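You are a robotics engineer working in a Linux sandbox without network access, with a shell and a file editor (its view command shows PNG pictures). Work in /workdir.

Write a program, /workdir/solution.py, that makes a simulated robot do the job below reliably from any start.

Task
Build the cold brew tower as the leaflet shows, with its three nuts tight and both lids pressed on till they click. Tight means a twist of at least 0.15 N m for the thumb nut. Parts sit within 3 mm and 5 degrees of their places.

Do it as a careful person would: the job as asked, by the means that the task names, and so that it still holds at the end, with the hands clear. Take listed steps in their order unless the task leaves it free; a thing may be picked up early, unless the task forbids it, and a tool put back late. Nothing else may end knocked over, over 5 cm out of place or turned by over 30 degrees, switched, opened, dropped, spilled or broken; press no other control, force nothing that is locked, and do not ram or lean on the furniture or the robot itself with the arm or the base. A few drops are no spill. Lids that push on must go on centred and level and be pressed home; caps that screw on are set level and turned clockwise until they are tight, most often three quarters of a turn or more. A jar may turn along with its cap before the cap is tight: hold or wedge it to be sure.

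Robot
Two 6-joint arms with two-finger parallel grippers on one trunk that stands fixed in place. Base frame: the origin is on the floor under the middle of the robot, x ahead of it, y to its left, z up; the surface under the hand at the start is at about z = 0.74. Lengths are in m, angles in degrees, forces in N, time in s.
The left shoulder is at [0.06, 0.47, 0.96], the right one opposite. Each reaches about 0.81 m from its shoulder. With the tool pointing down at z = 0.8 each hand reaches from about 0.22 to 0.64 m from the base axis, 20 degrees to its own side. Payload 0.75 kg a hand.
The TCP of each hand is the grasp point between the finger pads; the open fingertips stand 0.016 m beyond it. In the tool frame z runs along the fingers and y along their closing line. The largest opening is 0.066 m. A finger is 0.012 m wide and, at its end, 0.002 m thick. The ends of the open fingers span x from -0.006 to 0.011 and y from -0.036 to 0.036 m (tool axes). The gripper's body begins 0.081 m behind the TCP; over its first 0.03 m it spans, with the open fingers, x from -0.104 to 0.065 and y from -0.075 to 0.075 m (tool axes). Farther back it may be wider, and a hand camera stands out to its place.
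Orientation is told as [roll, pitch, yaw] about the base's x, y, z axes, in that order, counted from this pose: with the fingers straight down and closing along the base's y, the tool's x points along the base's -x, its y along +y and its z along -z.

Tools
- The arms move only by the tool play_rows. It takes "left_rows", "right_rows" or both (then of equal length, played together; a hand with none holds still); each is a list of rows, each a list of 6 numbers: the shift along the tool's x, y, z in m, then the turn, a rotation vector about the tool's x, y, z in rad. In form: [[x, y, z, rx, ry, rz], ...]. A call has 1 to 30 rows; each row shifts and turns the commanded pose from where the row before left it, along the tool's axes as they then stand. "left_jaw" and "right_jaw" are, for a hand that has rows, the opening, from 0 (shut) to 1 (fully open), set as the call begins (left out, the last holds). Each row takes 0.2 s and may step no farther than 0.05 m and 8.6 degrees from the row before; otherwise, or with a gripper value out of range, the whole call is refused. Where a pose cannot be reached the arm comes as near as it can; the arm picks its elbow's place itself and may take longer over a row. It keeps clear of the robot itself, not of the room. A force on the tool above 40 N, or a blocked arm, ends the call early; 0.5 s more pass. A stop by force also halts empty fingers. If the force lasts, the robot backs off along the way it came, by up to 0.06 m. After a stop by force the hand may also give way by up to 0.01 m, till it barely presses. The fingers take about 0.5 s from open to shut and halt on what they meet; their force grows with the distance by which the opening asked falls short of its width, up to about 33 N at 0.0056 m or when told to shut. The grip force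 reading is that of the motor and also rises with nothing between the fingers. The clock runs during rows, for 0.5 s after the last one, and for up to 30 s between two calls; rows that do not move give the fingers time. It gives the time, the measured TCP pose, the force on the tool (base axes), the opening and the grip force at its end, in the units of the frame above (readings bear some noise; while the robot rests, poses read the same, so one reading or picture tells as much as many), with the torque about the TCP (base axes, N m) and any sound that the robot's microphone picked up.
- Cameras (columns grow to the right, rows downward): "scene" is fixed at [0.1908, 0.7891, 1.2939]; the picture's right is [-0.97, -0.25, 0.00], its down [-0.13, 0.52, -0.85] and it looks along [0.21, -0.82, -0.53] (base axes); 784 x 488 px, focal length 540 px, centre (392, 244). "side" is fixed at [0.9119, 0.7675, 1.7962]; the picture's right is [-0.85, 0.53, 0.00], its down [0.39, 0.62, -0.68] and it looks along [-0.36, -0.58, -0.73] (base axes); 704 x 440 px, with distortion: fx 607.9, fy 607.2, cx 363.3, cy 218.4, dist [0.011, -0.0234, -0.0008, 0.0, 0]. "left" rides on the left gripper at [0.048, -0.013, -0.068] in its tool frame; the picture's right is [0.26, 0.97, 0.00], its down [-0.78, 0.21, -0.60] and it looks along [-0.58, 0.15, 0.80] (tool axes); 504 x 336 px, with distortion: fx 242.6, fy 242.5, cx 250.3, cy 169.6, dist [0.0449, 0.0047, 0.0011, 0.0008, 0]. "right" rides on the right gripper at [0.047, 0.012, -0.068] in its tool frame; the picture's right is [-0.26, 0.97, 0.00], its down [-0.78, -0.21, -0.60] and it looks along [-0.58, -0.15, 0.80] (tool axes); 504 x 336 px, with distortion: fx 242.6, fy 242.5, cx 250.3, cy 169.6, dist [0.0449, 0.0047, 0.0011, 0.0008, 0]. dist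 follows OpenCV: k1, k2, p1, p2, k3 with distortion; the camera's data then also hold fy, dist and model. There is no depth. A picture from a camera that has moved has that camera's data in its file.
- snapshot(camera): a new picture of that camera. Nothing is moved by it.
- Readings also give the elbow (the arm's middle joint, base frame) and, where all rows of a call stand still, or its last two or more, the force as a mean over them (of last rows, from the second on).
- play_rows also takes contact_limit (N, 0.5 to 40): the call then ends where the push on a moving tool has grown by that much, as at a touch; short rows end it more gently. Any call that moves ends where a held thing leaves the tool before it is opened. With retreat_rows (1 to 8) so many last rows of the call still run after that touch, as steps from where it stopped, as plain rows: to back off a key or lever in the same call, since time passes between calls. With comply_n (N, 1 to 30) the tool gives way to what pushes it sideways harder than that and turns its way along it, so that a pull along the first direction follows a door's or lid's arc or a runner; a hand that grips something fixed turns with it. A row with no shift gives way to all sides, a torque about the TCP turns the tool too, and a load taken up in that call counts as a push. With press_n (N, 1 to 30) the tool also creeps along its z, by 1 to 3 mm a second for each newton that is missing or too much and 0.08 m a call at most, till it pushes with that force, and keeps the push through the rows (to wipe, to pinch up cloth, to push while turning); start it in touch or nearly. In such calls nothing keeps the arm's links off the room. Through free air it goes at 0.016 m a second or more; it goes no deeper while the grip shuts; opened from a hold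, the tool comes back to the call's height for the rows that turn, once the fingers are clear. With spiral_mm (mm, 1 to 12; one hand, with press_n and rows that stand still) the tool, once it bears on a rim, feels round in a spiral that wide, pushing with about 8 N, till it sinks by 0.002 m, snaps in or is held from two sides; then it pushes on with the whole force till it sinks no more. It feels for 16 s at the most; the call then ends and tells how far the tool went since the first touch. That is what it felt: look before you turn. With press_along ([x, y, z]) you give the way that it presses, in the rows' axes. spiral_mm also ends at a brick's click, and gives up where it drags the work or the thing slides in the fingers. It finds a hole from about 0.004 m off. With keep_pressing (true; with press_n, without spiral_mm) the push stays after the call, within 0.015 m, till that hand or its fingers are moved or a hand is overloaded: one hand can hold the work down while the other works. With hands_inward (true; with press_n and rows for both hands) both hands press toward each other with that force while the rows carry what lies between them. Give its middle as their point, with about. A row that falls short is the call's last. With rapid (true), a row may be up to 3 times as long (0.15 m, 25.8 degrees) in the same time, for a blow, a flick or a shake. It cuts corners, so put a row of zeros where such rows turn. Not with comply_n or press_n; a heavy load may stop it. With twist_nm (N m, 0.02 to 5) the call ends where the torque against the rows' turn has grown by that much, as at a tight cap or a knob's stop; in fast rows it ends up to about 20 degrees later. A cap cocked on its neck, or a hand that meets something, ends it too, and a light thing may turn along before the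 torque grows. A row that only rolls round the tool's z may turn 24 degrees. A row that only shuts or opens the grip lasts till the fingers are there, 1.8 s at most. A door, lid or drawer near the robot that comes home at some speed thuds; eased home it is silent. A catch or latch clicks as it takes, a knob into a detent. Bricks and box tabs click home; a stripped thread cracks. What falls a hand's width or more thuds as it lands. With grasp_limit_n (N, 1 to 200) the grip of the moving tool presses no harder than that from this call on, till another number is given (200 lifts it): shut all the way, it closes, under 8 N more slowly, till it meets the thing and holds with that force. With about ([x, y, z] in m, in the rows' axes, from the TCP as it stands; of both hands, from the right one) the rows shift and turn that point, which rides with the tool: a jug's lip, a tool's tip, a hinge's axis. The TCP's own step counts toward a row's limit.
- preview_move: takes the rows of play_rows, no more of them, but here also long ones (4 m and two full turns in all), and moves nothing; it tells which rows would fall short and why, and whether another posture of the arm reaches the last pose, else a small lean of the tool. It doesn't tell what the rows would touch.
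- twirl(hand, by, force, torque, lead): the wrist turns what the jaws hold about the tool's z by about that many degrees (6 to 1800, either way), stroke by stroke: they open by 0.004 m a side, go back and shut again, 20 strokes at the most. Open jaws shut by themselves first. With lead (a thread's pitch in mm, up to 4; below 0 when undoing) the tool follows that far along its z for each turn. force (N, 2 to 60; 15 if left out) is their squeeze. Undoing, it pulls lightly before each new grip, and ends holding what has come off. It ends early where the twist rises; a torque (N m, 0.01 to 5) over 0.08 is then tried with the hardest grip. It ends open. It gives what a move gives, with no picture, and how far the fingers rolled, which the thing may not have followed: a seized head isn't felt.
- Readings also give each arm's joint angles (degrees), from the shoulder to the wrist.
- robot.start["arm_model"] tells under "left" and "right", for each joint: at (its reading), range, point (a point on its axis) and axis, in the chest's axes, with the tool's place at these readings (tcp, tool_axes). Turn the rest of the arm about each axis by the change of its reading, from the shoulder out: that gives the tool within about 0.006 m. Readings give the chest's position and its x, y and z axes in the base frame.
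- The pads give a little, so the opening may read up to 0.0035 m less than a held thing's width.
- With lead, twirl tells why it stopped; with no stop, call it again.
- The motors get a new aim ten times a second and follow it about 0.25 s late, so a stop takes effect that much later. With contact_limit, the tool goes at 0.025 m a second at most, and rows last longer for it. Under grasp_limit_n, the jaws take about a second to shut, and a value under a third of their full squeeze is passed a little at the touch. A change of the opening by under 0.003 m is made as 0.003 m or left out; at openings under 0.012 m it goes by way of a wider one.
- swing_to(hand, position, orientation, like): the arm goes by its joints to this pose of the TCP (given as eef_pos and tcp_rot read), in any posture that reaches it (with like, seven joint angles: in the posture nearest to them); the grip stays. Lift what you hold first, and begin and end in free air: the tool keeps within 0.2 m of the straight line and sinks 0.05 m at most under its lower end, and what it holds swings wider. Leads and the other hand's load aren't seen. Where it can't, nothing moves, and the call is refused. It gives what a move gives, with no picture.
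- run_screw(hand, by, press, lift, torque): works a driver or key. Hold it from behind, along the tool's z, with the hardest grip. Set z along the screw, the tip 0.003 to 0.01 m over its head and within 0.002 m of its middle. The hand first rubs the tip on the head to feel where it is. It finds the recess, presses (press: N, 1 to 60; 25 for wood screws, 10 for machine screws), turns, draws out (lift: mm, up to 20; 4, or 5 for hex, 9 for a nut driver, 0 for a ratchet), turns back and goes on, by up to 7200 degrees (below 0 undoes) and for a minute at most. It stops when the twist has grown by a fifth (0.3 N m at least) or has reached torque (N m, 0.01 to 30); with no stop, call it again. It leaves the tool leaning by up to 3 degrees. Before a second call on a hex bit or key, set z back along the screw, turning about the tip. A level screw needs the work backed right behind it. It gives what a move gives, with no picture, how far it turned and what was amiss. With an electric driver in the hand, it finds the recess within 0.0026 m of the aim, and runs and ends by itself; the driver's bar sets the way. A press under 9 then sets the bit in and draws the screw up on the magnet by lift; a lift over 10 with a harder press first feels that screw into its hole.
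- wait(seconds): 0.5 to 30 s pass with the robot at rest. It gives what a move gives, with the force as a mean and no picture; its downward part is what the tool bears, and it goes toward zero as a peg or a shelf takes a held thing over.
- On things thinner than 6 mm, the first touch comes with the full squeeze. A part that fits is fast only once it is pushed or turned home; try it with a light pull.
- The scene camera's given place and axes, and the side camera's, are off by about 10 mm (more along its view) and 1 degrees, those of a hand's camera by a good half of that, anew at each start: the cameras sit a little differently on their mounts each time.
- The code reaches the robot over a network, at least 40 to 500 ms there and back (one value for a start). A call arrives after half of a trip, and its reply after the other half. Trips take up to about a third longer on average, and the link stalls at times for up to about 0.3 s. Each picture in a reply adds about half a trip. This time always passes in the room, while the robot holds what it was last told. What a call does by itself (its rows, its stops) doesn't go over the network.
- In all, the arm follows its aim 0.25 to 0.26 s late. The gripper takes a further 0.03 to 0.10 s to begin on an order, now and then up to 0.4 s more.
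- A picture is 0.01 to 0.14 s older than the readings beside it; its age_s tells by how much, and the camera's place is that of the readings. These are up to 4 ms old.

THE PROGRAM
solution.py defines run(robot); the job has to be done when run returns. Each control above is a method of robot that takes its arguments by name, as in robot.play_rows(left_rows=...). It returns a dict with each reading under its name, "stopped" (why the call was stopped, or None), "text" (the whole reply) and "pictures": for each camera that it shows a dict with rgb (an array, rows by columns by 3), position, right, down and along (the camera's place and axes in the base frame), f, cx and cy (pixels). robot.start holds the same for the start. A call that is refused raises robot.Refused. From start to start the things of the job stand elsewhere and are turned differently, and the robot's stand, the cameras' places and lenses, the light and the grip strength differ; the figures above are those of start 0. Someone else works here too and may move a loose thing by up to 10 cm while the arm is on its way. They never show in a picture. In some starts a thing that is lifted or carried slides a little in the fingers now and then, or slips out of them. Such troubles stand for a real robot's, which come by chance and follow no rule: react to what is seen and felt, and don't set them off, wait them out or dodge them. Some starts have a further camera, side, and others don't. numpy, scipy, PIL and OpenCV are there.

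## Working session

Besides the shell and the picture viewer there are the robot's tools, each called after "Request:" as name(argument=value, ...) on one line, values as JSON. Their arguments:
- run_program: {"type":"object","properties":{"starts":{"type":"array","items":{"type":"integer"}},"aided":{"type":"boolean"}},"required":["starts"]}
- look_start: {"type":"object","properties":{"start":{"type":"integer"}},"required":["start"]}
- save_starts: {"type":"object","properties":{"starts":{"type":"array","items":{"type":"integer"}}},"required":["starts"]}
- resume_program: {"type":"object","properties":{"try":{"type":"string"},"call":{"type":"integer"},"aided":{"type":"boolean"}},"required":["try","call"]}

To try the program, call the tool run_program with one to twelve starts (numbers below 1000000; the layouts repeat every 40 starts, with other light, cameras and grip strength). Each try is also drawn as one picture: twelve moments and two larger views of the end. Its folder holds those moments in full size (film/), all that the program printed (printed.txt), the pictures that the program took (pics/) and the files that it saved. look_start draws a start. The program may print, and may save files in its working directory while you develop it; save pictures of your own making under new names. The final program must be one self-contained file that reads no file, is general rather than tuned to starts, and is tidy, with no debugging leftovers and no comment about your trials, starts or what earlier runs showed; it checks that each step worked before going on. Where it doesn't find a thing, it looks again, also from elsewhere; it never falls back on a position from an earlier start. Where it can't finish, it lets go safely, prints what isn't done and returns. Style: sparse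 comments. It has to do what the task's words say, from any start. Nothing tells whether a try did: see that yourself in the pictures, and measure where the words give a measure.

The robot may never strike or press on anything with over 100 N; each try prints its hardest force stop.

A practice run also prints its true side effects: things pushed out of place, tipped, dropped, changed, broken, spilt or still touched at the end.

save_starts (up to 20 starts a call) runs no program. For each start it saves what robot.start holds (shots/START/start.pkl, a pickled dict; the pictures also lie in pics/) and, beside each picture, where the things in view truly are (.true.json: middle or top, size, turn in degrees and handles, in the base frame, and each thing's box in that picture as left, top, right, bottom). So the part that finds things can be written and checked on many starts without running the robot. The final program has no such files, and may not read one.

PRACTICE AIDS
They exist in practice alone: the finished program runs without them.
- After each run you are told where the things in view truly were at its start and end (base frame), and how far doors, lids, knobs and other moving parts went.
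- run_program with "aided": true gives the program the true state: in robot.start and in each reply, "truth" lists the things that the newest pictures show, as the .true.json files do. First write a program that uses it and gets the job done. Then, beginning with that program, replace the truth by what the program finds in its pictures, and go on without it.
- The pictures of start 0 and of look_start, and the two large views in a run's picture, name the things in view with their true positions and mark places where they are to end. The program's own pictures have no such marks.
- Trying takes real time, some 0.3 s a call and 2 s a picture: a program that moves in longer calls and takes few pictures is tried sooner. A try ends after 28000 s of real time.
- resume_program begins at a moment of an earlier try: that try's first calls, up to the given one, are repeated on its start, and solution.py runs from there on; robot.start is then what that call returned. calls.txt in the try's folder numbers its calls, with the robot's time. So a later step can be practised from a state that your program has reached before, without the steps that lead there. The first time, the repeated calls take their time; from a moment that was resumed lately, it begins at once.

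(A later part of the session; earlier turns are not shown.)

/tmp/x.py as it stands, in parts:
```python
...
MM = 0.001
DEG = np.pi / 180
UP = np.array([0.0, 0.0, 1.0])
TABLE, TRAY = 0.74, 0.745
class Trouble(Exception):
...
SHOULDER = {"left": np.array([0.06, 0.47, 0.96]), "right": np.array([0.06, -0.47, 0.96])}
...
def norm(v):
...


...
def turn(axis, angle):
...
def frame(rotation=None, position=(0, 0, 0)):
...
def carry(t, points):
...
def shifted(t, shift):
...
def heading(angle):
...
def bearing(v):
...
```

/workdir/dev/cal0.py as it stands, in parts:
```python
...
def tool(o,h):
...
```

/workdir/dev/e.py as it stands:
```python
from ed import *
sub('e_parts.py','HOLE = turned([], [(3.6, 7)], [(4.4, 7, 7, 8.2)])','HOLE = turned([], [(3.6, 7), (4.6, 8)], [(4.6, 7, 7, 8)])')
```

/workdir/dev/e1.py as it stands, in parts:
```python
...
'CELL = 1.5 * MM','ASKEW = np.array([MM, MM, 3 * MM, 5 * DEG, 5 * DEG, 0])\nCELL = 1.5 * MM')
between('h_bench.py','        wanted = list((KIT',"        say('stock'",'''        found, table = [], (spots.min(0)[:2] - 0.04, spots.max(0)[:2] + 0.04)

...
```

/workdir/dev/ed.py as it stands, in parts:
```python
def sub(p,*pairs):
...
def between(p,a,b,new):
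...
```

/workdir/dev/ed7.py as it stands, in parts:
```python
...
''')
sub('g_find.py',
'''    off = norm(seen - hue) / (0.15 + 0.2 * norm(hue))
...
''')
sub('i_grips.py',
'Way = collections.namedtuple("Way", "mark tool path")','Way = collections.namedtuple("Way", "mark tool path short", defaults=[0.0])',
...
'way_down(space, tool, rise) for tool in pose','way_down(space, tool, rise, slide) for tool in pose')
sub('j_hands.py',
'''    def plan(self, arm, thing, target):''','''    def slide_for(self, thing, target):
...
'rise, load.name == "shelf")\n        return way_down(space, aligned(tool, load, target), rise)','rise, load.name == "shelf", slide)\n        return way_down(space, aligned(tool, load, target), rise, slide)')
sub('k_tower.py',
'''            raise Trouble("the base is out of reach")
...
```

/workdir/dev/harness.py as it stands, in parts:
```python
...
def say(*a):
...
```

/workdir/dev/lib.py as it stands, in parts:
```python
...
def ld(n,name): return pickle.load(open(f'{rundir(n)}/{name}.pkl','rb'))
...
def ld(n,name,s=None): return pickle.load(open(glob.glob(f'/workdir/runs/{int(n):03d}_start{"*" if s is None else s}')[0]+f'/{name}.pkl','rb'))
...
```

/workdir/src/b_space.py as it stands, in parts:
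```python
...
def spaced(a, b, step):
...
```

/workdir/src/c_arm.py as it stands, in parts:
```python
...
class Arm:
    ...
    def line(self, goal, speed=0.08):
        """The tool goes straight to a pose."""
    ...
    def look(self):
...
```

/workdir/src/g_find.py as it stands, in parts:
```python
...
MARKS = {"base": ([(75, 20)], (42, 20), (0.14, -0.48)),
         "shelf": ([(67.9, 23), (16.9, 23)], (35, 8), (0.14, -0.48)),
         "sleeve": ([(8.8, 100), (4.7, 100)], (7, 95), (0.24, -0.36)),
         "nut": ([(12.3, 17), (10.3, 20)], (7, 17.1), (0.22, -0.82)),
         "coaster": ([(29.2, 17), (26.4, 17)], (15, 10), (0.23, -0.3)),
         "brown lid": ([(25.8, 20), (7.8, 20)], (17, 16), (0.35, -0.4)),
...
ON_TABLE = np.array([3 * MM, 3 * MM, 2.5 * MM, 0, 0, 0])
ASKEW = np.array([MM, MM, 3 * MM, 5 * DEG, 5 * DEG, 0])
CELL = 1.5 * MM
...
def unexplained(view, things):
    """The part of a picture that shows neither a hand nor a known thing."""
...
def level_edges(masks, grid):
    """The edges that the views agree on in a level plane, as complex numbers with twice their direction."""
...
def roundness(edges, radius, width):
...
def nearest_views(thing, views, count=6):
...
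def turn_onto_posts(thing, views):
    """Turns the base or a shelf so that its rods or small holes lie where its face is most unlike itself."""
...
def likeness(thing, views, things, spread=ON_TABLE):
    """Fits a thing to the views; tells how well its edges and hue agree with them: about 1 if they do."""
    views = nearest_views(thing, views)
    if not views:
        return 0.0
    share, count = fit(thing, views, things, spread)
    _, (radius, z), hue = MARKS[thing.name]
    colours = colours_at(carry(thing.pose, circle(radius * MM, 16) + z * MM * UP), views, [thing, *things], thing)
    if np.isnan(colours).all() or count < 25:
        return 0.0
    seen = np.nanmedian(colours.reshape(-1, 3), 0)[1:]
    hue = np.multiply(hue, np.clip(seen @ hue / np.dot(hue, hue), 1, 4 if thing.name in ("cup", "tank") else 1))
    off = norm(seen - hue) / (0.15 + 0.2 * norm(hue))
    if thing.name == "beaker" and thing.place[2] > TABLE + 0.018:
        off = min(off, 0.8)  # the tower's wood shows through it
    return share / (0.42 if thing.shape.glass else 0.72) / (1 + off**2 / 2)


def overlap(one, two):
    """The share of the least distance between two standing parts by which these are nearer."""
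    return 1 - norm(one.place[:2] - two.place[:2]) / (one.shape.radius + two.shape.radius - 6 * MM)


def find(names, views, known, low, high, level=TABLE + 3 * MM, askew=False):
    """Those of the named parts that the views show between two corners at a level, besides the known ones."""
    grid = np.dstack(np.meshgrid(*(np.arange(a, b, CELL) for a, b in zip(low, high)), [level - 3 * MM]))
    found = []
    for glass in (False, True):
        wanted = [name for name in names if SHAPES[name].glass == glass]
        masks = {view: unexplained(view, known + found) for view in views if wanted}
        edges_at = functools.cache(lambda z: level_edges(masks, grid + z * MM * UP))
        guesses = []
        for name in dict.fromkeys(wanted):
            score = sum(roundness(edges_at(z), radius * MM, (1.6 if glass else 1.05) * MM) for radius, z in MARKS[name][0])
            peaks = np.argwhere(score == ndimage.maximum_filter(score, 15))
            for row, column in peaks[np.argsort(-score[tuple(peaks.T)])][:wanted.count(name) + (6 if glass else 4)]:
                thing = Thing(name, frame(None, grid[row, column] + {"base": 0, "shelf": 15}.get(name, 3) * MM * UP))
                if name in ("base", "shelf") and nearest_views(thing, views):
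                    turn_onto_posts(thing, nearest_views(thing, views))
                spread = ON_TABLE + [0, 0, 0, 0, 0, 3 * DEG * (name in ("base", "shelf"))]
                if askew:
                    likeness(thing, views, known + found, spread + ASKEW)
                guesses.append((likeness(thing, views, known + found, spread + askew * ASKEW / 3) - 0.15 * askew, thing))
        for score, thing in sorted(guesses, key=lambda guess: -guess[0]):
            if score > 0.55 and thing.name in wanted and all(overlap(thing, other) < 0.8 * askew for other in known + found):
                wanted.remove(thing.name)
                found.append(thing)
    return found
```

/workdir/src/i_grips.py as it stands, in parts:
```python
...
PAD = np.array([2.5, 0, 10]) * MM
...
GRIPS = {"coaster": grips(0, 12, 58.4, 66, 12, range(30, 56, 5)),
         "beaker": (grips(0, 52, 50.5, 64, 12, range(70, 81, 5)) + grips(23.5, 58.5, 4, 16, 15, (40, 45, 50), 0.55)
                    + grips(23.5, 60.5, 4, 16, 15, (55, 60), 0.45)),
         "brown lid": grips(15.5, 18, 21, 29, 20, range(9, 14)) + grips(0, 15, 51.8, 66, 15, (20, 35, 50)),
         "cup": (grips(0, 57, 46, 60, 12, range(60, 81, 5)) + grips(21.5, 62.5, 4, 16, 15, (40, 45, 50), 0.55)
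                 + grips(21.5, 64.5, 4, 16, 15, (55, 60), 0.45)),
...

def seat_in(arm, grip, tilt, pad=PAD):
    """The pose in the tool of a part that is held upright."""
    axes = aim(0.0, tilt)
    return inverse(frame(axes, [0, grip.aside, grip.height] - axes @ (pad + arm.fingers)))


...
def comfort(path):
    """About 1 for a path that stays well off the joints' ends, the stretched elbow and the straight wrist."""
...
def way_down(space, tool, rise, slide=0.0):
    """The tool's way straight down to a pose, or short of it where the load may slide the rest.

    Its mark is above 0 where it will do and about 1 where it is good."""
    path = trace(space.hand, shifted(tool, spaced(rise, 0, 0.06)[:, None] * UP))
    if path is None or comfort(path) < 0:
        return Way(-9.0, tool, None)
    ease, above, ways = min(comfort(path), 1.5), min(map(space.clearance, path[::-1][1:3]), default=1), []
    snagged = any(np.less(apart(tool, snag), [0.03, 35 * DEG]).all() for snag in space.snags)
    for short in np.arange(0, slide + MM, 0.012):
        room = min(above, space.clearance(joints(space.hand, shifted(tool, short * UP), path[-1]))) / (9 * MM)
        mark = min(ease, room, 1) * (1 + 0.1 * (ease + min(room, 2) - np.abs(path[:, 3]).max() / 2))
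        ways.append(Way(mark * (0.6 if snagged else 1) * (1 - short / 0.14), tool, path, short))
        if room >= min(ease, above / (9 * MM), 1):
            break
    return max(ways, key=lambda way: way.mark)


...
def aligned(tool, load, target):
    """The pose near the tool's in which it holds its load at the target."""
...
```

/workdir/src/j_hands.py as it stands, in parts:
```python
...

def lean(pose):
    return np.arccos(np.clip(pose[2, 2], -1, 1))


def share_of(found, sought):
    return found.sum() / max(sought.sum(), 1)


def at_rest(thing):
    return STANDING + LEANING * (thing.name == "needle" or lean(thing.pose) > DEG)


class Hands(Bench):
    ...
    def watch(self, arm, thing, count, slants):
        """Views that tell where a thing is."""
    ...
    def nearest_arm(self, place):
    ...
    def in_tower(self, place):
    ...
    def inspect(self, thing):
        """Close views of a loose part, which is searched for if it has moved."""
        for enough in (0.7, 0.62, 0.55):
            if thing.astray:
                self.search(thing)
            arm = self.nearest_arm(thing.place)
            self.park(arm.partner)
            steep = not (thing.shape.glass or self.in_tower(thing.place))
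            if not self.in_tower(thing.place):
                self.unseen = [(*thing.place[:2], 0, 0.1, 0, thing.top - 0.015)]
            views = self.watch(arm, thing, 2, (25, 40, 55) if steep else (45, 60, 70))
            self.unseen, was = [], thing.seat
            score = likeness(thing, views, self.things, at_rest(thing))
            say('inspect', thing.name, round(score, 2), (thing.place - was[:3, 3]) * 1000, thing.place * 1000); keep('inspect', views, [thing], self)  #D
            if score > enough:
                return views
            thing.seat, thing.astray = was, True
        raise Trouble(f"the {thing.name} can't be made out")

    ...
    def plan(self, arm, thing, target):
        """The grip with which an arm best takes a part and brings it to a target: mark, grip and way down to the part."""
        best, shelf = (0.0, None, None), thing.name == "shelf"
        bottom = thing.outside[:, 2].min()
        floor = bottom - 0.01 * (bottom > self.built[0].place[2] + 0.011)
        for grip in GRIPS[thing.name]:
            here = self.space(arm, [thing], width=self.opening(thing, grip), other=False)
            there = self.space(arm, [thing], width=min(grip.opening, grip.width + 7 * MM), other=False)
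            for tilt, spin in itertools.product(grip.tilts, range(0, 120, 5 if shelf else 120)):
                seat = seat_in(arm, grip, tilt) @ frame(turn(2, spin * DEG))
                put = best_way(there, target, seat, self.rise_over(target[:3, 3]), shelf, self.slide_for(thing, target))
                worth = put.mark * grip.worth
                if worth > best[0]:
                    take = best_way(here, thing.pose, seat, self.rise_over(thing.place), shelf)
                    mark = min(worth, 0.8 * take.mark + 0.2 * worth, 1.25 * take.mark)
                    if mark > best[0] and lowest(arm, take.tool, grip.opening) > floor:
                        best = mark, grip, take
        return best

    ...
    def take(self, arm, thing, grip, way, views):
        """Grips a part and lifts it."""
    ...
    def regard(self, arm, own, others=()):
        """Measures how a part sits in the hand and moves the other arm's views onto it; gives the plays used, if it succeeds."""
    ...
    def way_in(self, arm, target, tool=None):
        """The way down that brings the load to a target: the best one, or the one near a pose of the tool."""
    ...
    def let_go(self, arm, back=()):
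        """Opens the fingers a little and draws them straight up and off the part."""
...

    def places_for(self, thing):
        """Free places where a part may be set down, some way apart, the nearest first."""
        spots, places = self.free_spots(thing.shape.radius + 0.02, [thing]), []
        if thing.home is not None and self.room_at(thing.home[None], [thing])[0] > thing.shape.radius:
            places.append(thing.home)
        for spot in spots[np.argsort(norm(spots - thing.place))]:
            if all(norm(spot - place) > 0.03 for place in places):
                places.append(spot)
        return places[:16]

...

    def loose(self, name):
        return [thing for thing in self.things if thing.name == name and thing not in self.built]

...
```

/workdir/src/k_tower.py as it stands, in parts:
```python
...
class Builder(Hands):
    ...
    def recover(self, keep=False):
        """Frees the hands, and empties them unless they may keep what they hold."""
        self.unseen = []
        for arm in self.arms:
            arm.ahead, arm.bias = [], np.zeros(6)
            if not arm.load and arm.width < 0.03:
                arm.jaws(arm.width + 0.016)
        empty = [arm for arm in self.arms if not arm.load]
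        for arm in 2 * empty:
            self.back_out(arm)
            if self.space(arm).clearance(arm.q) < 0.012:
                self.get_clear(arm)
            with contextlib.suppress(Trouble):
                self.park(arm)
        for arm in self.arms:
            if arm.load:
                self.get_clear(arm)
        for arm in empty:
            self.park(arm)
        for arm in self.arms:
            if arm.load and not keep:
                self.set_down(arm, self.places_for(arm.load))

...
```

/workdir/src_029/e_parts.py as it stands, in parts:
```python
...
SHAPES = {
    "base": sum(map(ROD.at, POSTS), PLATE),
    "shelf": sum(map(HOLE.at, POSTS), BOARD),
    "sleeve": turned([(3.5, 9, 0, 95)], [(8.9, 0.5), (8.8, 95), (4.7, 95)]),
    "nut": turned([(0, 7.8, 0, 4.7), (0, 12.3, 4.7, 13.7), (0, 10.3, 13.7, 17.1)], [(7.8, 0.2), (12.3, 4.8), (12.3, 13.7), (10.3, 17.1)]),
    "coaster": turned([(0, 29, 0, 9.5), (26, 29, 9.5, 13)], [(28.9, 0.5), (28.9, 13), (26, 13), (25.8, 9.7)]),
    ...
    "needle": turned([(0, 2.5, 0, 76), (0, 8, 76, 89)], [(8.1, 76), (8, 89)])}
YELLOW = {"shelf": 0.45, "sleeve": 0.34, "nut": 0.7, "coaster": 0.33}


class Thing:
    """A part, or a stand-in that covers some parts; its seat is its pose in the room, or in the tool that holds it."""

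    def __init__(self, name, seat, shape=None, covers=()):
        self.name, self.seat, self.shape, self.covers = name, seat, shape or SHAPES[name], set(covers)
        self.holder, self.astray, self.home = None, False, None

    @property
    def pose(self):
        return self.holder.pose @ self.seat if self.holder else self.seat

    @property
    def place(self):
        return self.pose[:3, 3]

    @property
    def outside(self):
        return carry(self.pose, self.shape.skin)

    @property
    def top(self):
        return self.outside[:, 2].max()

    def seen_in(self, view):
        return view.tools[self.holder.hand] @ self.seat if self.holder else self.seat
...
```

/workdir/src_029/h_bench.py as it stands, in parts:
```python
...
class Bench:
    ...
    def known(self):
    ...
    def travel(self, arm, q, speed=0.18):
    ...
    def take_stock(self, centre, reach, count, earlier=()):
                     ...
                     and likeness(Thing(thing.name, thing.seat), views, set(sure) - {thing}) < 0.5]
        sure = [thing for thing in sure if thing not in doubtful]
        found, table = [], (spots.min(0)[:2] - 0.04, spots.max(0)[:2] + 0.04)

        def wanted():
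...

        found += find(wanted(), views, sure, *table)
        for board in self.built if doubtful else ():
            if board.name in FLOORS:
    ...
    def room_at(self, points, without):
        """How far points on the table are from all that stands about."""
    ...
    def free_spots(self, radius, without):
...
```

View /workdir/pics/m.png

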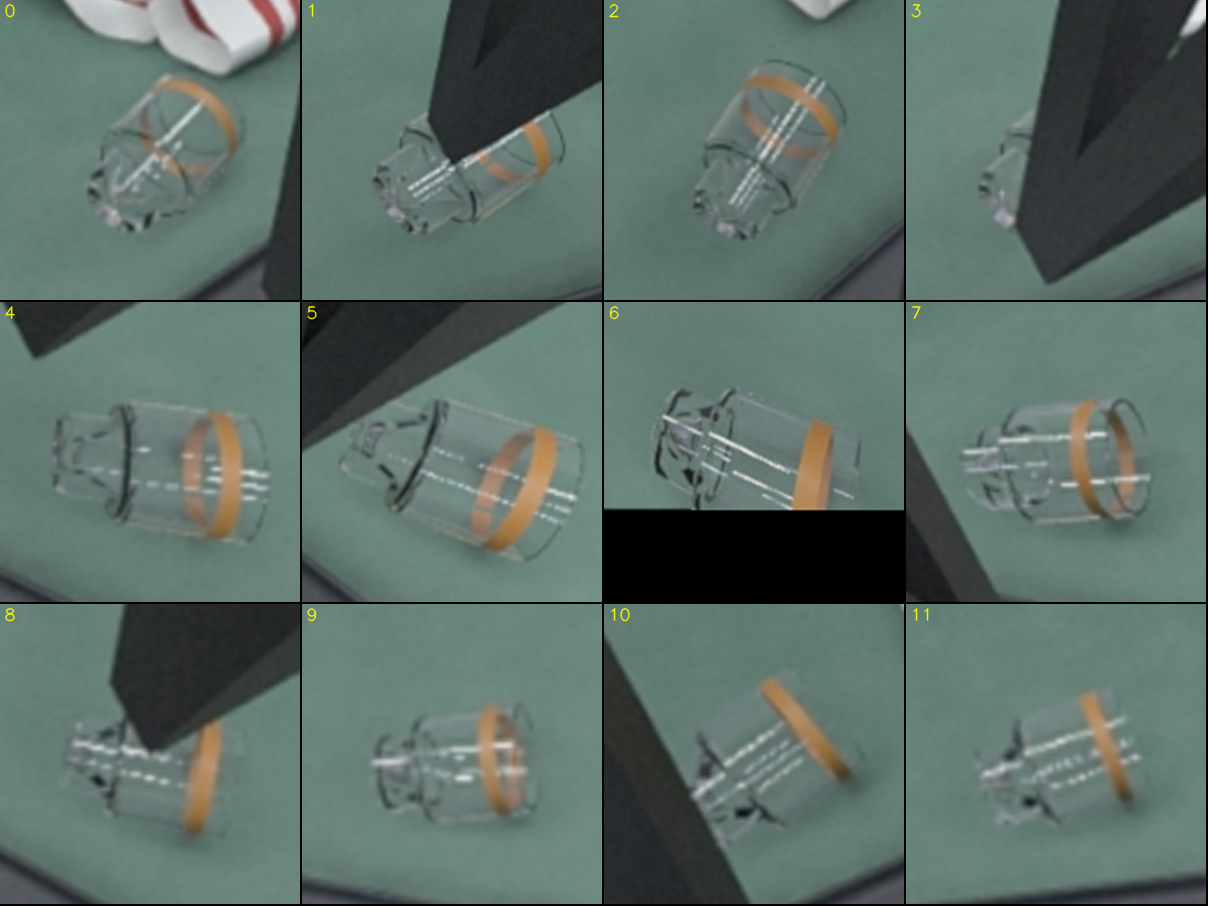

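```bash
cd /workdir/dev; cat > ed8.py <<'EOF'
from ed import *
sub('e_parts.py',
'''YELLOW = {''','''# How far a part leans when it has fallen over, in degrees, and how high its foot then lies, in mm.
FALLEN = {"beaker": (90, 25), "cup": (90, 23), "tank": (90, 29), "sleeve": (90, 9), "nut": (90, 12.3),
          "filter": (102, 18.3), "needle": (87, 3.5)}
YELLOW = {''',
'''class Thing:
''','''def lean(pose):
    return np.arccos(np.clip(pose[2, 2], -1, 1))


def lying(name, angle):
    """The pose of a fallen part whose middle is over the origin and whose top points towards an angle."""
    slant, foot = FALLEN[name]
    return frame(turn(2, angle) @ turn(1, slant * DEG), foot * MM * UP - heading(angle) * SHAPES[name].height / 2)


class Thing:
''',
'''    @property
    def outside(self):''','''    @property
    def middle(self):
        return carry(self.pose, self.shape.height / 2 * UP)

    @property
    def fallen(self):
        return lean(self.pose) > 50 * DEG

    @property
    def outside(self):''')
sub('j_hands.py','''def lean(pose):
    return np.arccos(np.clip(pose[2, 2], -1, 1))


''','')
between('g_find.py','def overlap(',None,'''def overlap(one, two):
    """The share of the least distance between two parts on the table by which these are nearer."""
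    return 1 - norm((one.middle - two.middle)[:2]) / (one.shape.radius + two.shape.radius - 6 * MM)


def peaks_of(score, count, size):
    peaks = np.argwhere(score == ndimage.maximum_filter(score, size))
    return map(tuple, peaks[np.argsort(-score[tuple(peaks.T)])][:count])


def standing_seats(name, edges_at, grid, count):
    width = (1.6 if SHAPES[name].glass else 1.05) * MM
    score = sum(roundness(edges_at(z), radius * MM, width) for radius, z in MARKS[name][0])
    return [frame(None, grid[peak] + {"base": 0, "shelf": 15}.get(name, 3) * MM * UP) for peak in peaks_of(score, count, 15)]


def fallen_seats(name, edges_at, grid, count):
    """Where edges run across a fallen part's axis at its rims, and along it at its sides."""
    shape, grid, pad = SHAPES[name], grid[::2, ::2], 45
    arcs = np.radians([140, 160, 180, 200, 220] + [-30, 0, 30] * shape.glass)
    rims = [z * UP + radius * heading(angle) for _, _, radius, z in shape.rims for angle in arcs]
    sides = [[0, side * radius, z] for _, _, radius, low, high in shape.walls for side in (-1, 1) for z in spaced(low, high, 0.006)]
    padded = functools.cache(lambda z: np.pad(ndimage.gaussian_filter(edges_at(z), 0.8).astype(np.complex64), pad))

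    def across(points, angle):
        points = carry(lying(name, angle), points)
        cells, levels = pad + np.rint(points[:, :2] / CELL).astype(int), 3 + 3 * np.rint(points[:, 2] / 3 / MM)
        total = sum(padded(z)[row::2, column::2][:len(grid), :grid.shape[1]] for (column, row), z in zip(cells, levels))
        return np.maximum((total * np.exp(-2j * angle)).real / len(points), -1)

    angles = np.radians(range(0, 360, 6))
    scores = np.array([np.sqrt(np.maximum(across(rims, angle), 0) * np.maximum(0.03 - across(sides, angle), 0)) for angle in angles])
    return [shifted(lying(name, angles[peak[0]]), grid[peak[1:]] + 3 * MM * UP) for peak in peaks_of(scores, count, (7, 5, 5))]


def find(names, views, known, low, high, level=TABLE + 3 * MM, askew=False, fallen=False):
    """Those of the named parts that the views show between two corners at a level, besides the known ones."""
    grid = np.dstack(np.meshgrid(*(np.arange(a, b, CELL) for a, b in zip(low, high)), [level - 3 * MM]))
    found = []
    for glass in (False, True):
        wanted = [name for name in names if SHAPES[name].glass == glass]
        masks = {view: unexplained(view, known + found) for view in views if wanted}
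        edges_at = functools.cache(lambda z: level_edges(masks, grid + z * MM * UP))
        guesses = []
        for name in dict.fromkeys(wanted):
            count = wanted.count(name) + (6 if glass else 4)
            for seat in fallen_seats(name, edges_at, grid, 2 * count) if fallen else standing_seats(name, edges_at, grid, count):
                thing = Thing(name, seat)
                if name in ("base", "shelf") and nearest_views(thing, views):
                    turn_onto_posts(thing, nearest_views(thing, views))
                spread = ON_TABLE + [0, 0, 0, 0, 0, 3 * DEG * (name in ("base", "shelf"))]
                if askew or fallen:
                    likeness(thing, views, known + found, spread + ASKEW)
                guesses.append((likeness(thing, views, known + found, spread + (askew or fallen) * ASKEW / 3) - 0.15 * askew, thing))
        say('guesses', [(round(s, 2), t.name, (t.middle * 1000).round().tolist(), round(np.degrees(bearing(t.pose[:, 2])))) for s, t in sorted(guesses, key=lambda guess: -guess[0])[:4]]) if fallen and guesses else 0  #D
        for score, thing in sorted(guesses, key=lambda guess: -guess[0]):
            if score > 0.55 and thing.name in wanted and all(overlap(thing, other) < 0.8 * askew for other in known + found):
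                wanted.remove(thing.name)
                found.append(thing)
    return found
''')
sub('g_find.py','''    if thing.name == "beaker" and thing.place[2] > TABLE + 0.018:
        off = min(off, 0.8)  # the tower's wood shows through it
''','''    if thing.name == "beaker":
        off = min(off, 0.8)  # whatever is behind it shows through
''',
'return np.maximum((total * np.exp(-2j * angle)).real / len(points), -1)','return (total * np.exp(-2j * angle)).real / len(points)')
sub('h_bench.py','''        for board in self.built if doubtful else ():''','''        if doubtful:
            found += find([name for name in wanted() if name in FALLEN], views, sure + found, *table, fallen=True)
        for board in self.built if doubtful else ():''')
sub('i_grips.py','''    if path is None or comfort(path) < 0:
''','''    if path is None or comfort(path) < 0 or abs(tool[2, 1]) > 0.27:
''',
'np.abs(path[:, 3]).max() / 2))','np.abs(path[:, 3]).max() / 2 - 4 * abs(tool[2, 1])))',
'''def seat_in(''','''def grips_for(thing):
    usual = GRIPS[thing.name]
    return usual + [usual[0]._replace(tilts=np.radians(range(45, 141, 10)), worth=0.7)] * int(thing.fallen)


def seat_in(''')
sub('j_hands.py',
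'for grip in GRIPS[thing.name]:','pad = PAD + 3 * MM * UP * (thing.fallen and not thing.shape.glass)\n        for grip in grips_for(thing):',
'seat = seat_in(arm, grip, tilt) @','seat = seat_in(arm, grip, tilt, pad) @',
'steep = not (thing.shape.glass or self.in_tower(thing.place))','steep = thing.fallen or not (thing.shape.glass or self.in_tower(thing.place))')
between('j_hands.py','    def places_for(','    def loose(','''    def places_for(self, thing, radius):
        """Free places where a part may be set down, some way apart, the nearest first."""
        spots, places = self.free_spots(radius + 0.02, [thing]), []
        if thing.home is not None and self.room_at(thing.home[None], [thing])[0] > radius:
            places.append(thing.home)
        for spot in spots[np.argsort(norm(spots - thing.place))]:
            if all(norm(spot - place) > 0.03 for place in places):
                places.append(spot)
        return places[:16]

    def rests_for(self, thing):
        """The poses in which a part may be stood on the table, and those in which it may be laid on it."""
        shape, upright = thing.shape, turn(2, bearing(thing.pose[:, 0]))
        return ([frame(upright, place) for place in self.places_for(thing, shape.radius) if thing.name != "needle"],
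                [shifted(lying(thing.name, bearing(SHOULDER[self.nearest_arm(place).hand] - place)), place)
                 for place in self.places_for(thing, max(shape.radius, shape.height / 2)) if thing.name in FALLEN])

    def set_down(self, arm, wished=()):
        load = arm.load
        turns = range(0, 120, 10 if load.name == "shelf" else 120)
        for least, rest in (pair for rests in (wished, *self.rests_for(load)) for pair in itertools.product((0.6, 0.2), rests)):
            way = max((self.way_in(arm, rest @ frame(turn(2, angle * DEG))) for angle in turns), key=lambda way: way.mark)
            if way.mark > least:
                target = way.tool @ load.seat
                self.travel(arm, way.path[0])
                arm.ahead = way.path
                others = self.watch(arm.partner, load, 1, (60, 75))
                self.regard(arm, arm.look(), others)
                arm.line(shifted(aligned(way.tool, load, target), 0.008 * UP))
                arm.line(shifted(aligned(way.tool, load, target), -1.5 * MM * UP), 0.025)
                self.let_go(arm)
                load.seat = frame(target[:3, :3], [*load.place[:2], target[2, 3]])
                say('set down', load.name, load.place * 1000, round(np.degrees(lean(target))))  #D
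                return
        raise Trouble(f"no place to set the {load.name} down")

    def best_plan(self, thing, target):
        return max(((*self.plan(arm, thing, target), arm) for arm in self.arms), key=lambda plan: plan[0])

    def relay(self, thing, target, views):
        """Moves a part to a pose from which it can be brought to its target."""
        was, options = thing.seat, []
        for rests in self.rests_for(thing):
            for rest in rests[:6 if thing.fallen else None]:
                if sum(option[0] > 0.4 for option in options) > 1:
                    break
                thing.seat = rest
                onward, thing.seat = self.best_plan(thing, target)[0], was
                if onward > 0.25:
                    mark, *plan = self.best_plan(thing, rest)
                    options.append((min(mark, onward), rest, plan))
        mark, rest, plan = max(options, key=lambda option: option[0], default=(0, None, None))
        say('relay', thing.name, mark, mark and (rest[:3, 3], lean(rest) / DEG))  #D
        if mark < 0.15:
            raise Trouble(f"no grip for the {thing.name}")
        grip, way, arm = plan
        self.take(arm, thing, grip, way, views)
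        self.set_down(arm, [rest])

''')
sub('k_tower.py','self.set_down(arm, self.places_for(arm.load))','self.set_down(arm)')
EOF
python3 ed8.py; cat > l1.py <<'EOF'
from lib import *
for n in sys.argv[1:]:
    b,views,spots,truth=ld(29,'stock'+n,75)
    for t in b.things: t.shape=SHAPES[t.name]
    t0=time.time()
    f=find(['cup'],views,b.known(),spots.min(0)[:2]-.04,spots.max(0)[:2]+.04,fallen=True)
    print(n,len(views),round(time.time()-t0,1),[(t.name,t.middle,lean(t.pose)/DEG) for t in f])
EOF
OMP_NUM_THREADS=1 python3 l1.py 675 691 726 746 782 856
```

```text
[0 0 8] guesses [(np.float64(1.19), 'cup', [660.0, -451.0, 760.0], -72), (np.float64(0.28), 'cup', [666.0, -176.0, 760.0], -87), (np.float64(0.26), 'cup', [668.0, -196.0, 766.0], 166), (np.float64(0.24), 'cup', [670.0, -174.0, 770.0], -164)]
675 7 8.2 [('cup', array([ 0.66, -0.45,  0.76]), np.float64(89.09594598225165))]
[0 0 19] guesses [(np.float64(1.19), 'cup', [660.0, -451.0, 760.0], -72), (np.float64(0.55), 'cup', [682.0, -137.0, 776.0], 175), (np.float64(0.43), 'cup', [742.0, -600.0, 772.0], -14), (np.float64(0.39), 'cup', [700.0, -594.0, 767.0], 80)]
691 15 11.0 [('cup', array([ 0.66, -0.45,  0.76]), np.float64(88.68790665717235))]
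[0 0 43] guesses [(np.float64(0.5), 'cup', [683.0, -134.0, 774.0], 174), (np.float64(0.44), 'cup', [740.0, -599.0, 771.0], -13), (np.float64(0.4), 'cup', [672.0, -168.0, 753.0], -94), (np.float64(0.36), 'cup', [768.0, -601.0, 765.0], 67)]
726 31 24.1 []
[0 0 52] guesses [(np.float64(1.33), 'cup', [661.0, -451.0, 760.0], -72), (np.float64(0.31), 'cup', [665.0, -177.0, 760.0], -87), (np.float64(0.26), 'cup', [674.0, -179.0, 763.0], 178), (np.float64(0.25), 'cup', [668.0, -461.0, 768.0], -165)]
746 7 8.3 [('cup', array([ 0.66, -0.45,  0.76]), np.float64(88.9202766481915))]
[0 0 59] guesses [(np.float64(0.23), 'cup', [280.0, -239.0, 765.0], 87), (np.float64(0.19), 'cup', [294.0, -237.0, 754.0], -1), (np.float64(0.14), 'cup', [410.0, 59.0, 768.0], -158), (np.float64(0.13), 'cup', [281.0, -235.0, 768.0], -178)]
782 7 7.0 []
[0 0 64] guesses [(np.float64(0.26), 'cup', [208.0, -173.0, 764.0], -91), (np.float64(0.23), 'cup', [282.0, -238.0, 765.0], 90), (np.float64(0.2), 'cup', [208.0, -179.0, 765.0], 90), (np.float64(0.18), 'cup', [209.0, -155.0, 767.0], -93)]
856 7 5.8 []
```

```bash
cd /workdir; ls; ls dev src; wc -l src/*.py; cat dev/harness.py; cat dev/mk.sh; cat dev/full.py; cat dev/noscrew.py
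```

```text
__pycache__
dev
pics
runs
shots
solution.py
src
src_024
src_027
src_029
start0
t_geo.py
t_list.py
dev:
a1.py
a2.py
a3.py
a4.py
a5.py
a6.py
a7.py
b1.pkl
b11.pkl
b14.pkl
b17.pkl
b20.pkl
b26.pkl
b3.pkl
b31.pkl
b5.pkl
b7.pkl
base.py
c1.pkl
c1.py
c2.py
c3.py
c4.py
c5.py
cal0.py
chk1.py
co.py
co2.py
co3.py
d0.py
d1.py
d2.py
d3.py
d4.py
design.py
dry.py
e.py
e1.py
e2.py
ed.py
ed1.py
ed2.py
ed3.py
ed4.py
ed5.py
ed6.py
ed7.py
ed8.py
ex2.py
ex3.py
ex4.py
fake0.py
fake1.py
fake2.py
fake3.py
fr1.py
fr2.py
full.py
fx.py
fy.py
g1.py
g2.py
g3.py
g4.sh
ga.pkl
ga.py
gb.py
h1.py
h2.py
h3.py
h4.py
h5.py
h6.py
harness.py
hz.py
kin.py
ks.py
kv.py
l0.py
l1.py
lg.sh
lib.py
m1.py
mem.sh
mk.sh
mont.py
mt.py
n1.py
noscrew.py
p1.py
p2.py
pl.py
plot.py
pre.py
prep.py
q.py
r1.py
r2.py
rg.py
rt.py
s1.py
s2.py
s3.py
s4.py
seq.py
sfm0.py
sfm1.py
sfm2.py
sfm2_005_start0.pkl
sfm3.py
sfm3_005_start0.pkl
sfm4.py
sfm4_005_start0.pkl
sfm5.py
sh.py
sl.py
slips.py
t.py
t_cal.py
tm.py
tq.py
tr.py
v1.py
v2.py
v3.py
v4.py
v5.py
v6.py
v7.py
w1.py
wq.py
wr.py
wv.py
x1.py
x2.py
x3.py
x4.py
x5.py
x6.py
y1.py
y2.py
y3.py
y4.py
yw.py

src:
a_kin.py
b_space.py
c_arm.py
d_view.py
e_parts.py
f_fit.py
g_find.py
h_bench.py
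i_grips.py
j_hands.py
k_tower.py
   193 src/a_kin.py
   179 src/b_space.py
   200 src/c_arm.py
   285 src/d_view.py
   118 src/e_parts.py
   206 src/f_fit.py
   165 src/g_find.py
   177 src/h_bench.py
    91 src/i_grips.py
   327 src/j_hands.py
   612 src/k_tower.py
  2553 total


# ================================================================ DEV HARNESS (not in the final program)
import sys as _sys, types as _types, pickle as _pickle, time as _time, traceback as _tb, os as _os
np.set_printoptions(precision=2, suppress=True, linewidth=200)
_mod = _sys.modules.setdefault('sol', _types.ModuleType('sol'))
def _register():
    for _k, _v in list(globals().items()):
        if isinstance(_v, type) and _v.__module__ in (globals().get('__name__'), 'builtins', 'sol') and _k[0] != '_' and _v.__name__ == _k:
            try: _v.__module__ = 'sol'; setattr(_mod, _k, _v)
            except TypeError: pass
class Rec:
    def __init__(s, robot):
        s.r = robot; s.start = robot.start; s.Refused = getattr(robot, 'Refused', Exception); s.n = 0; s.log = []; s.t = robot.start.get('time', 0); s.truth = robot.start.get('truth')
    def __getattr__(s, name):
        if name.startswith('__'): raise AttributeError(name)
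        f = getattr(s.r, name)
        def call(**kw):
            s.n += 1
            try: o = f(**kw)
            except Exception as e:
                say('REFUSED', name, repr(e)[:300]); raise
            s.t = o.get('time', s.t)
            if 'truth' in o: s.truth = o['truth']
            s.log.append((s.n, name, kw, {k: v for k, v in o.items() if k not in ('pictures', 'text')}))
            odd = {k: v for k, v in o.items() if v is not None and name != 'snapshot' and k not in ('text', 'time', 'pictures', 'truth', 'taken', 'taken ', 'chest position', 'chest axes', 'stops so far', 'truth') and not k.startswith(('left_', 'right_')) and 'joints allow' not in k}
            if odd: say('ODD', name, str(odd)[:260])
            return o
        return call
    def __reduce__(s): return (type(None), ())
MAX_TROUBLE, MAX_REAL, T0 = 6, 9000, _time.time()
REC = None; LINES = []; KEEP = []
def say(*a):
    LINES.append(f"[{REC.n if REC else 0} {REC.t if REC else 0:.0f} {_time.time() - T0:.0f}] " + ' '.join(str(x) for x in a))
    if REC and a and str(a[0]) == 'TROUBLE' and sum(' TROUBLE ' in l for l in LINES) > MAX_TROUBLE or REC and _time.time() - T0 > MAX_REAL and str(a[0]) != 'real' and not str(a[0]).startswith('Traceback'): raise KeyboardInterrupt('dev cap')
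    if not REC: print(LINES[-1])
    elif len(LINES) % 10 == 0: open('say.txt', 'w').write('\n'.join(LINES) + '\n')
def save(name, obj):
    _register(); _pickle.dump(obj, open(name + '.pkl', 'wb'))
def harnessed(fn):
    def run(robot):
        global REC
        REC = Rec(robot); t = _time.time()
        try: fn(REC)
        except BaseException: say(_tb.format_exc()); print(_tb.format_exc()[-300:])
        finally:
            say('real', round(_time.time() - t), 'cpu', round(_time.process_time()))
            open('say.txt', 'w').write('\n'.join(LINES) + '\n'); save('calls', REC.log); save('keep', KEEP); print(LINES[-1])
    return run
def keep(tag, views, things, b):
    if not things or not views: return
    KEEP.append((len(LINES), tag, [(v.arm.hand, _png(v), v.pose, v.tools, v.widths) for v in views],
                 [(t.name, t.seat, t.holder and t.holder.hand, t.shape if t.name == 'tower' else None) for t in things],
                 [(t.name, t.seat, t.holder and t.holder.hand) for t in b.things if t not in things], REC and REC.truth))
def restore(robot, path, n=0):
    _register()
    b = _pickle.load(open(path, 'rb')); robot.n = getattr(b, 'call_no', n)
    for a in b.arms: a.robot = robot; a.__dict__.setdefault('way_out', None); a.__dict__.setdefault('snags', [])
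    for t in b.things: t.shape = SHAPES[t.name]; t.__dict__.setdefault('covers', set()); t.__dict__.setdefault('home', None)
    return b
def checkpoint(b, name):
    b.call_no = REC.n; say('CHECKPOINT', name); save('cp_' + name, b)
    open('say.txt', 'w').write('\n'.join(LINES) + '\n')
def dump_stock(b, views, spots):
    for v in views: v.__dict__.pop('tones', None)
    if b.built: save(f'stock{REC.n}', (b, views, spots, REC.truth))
def start_no(): return int(_os.getcwd().split('start')[-1])
def _png(v):
    if not hasattr(v, 'png'): v.png = cv2.imencode('.jpg', v.rgb, [cv2.IMWRITE_JPEG_QUALITY, 97, cv2.IMWRITE_JPEG_SAMPLING_FACTOR, cv2.IMWRITE_JPEG_SAMPLING_FACTOR_444])[1]
    return v.png
#!/bin/sh
cd /workdir; (cat src/*.py dev/harness.py; for f in "$@"; do cat dev/$f; done) > solution.py; python3 -m py_compile solution.py
run = harnessed(run)
Builder.screw = lambda self, step: None
MAX_TROUBLE, MAX_REAL = 8, 4200
```

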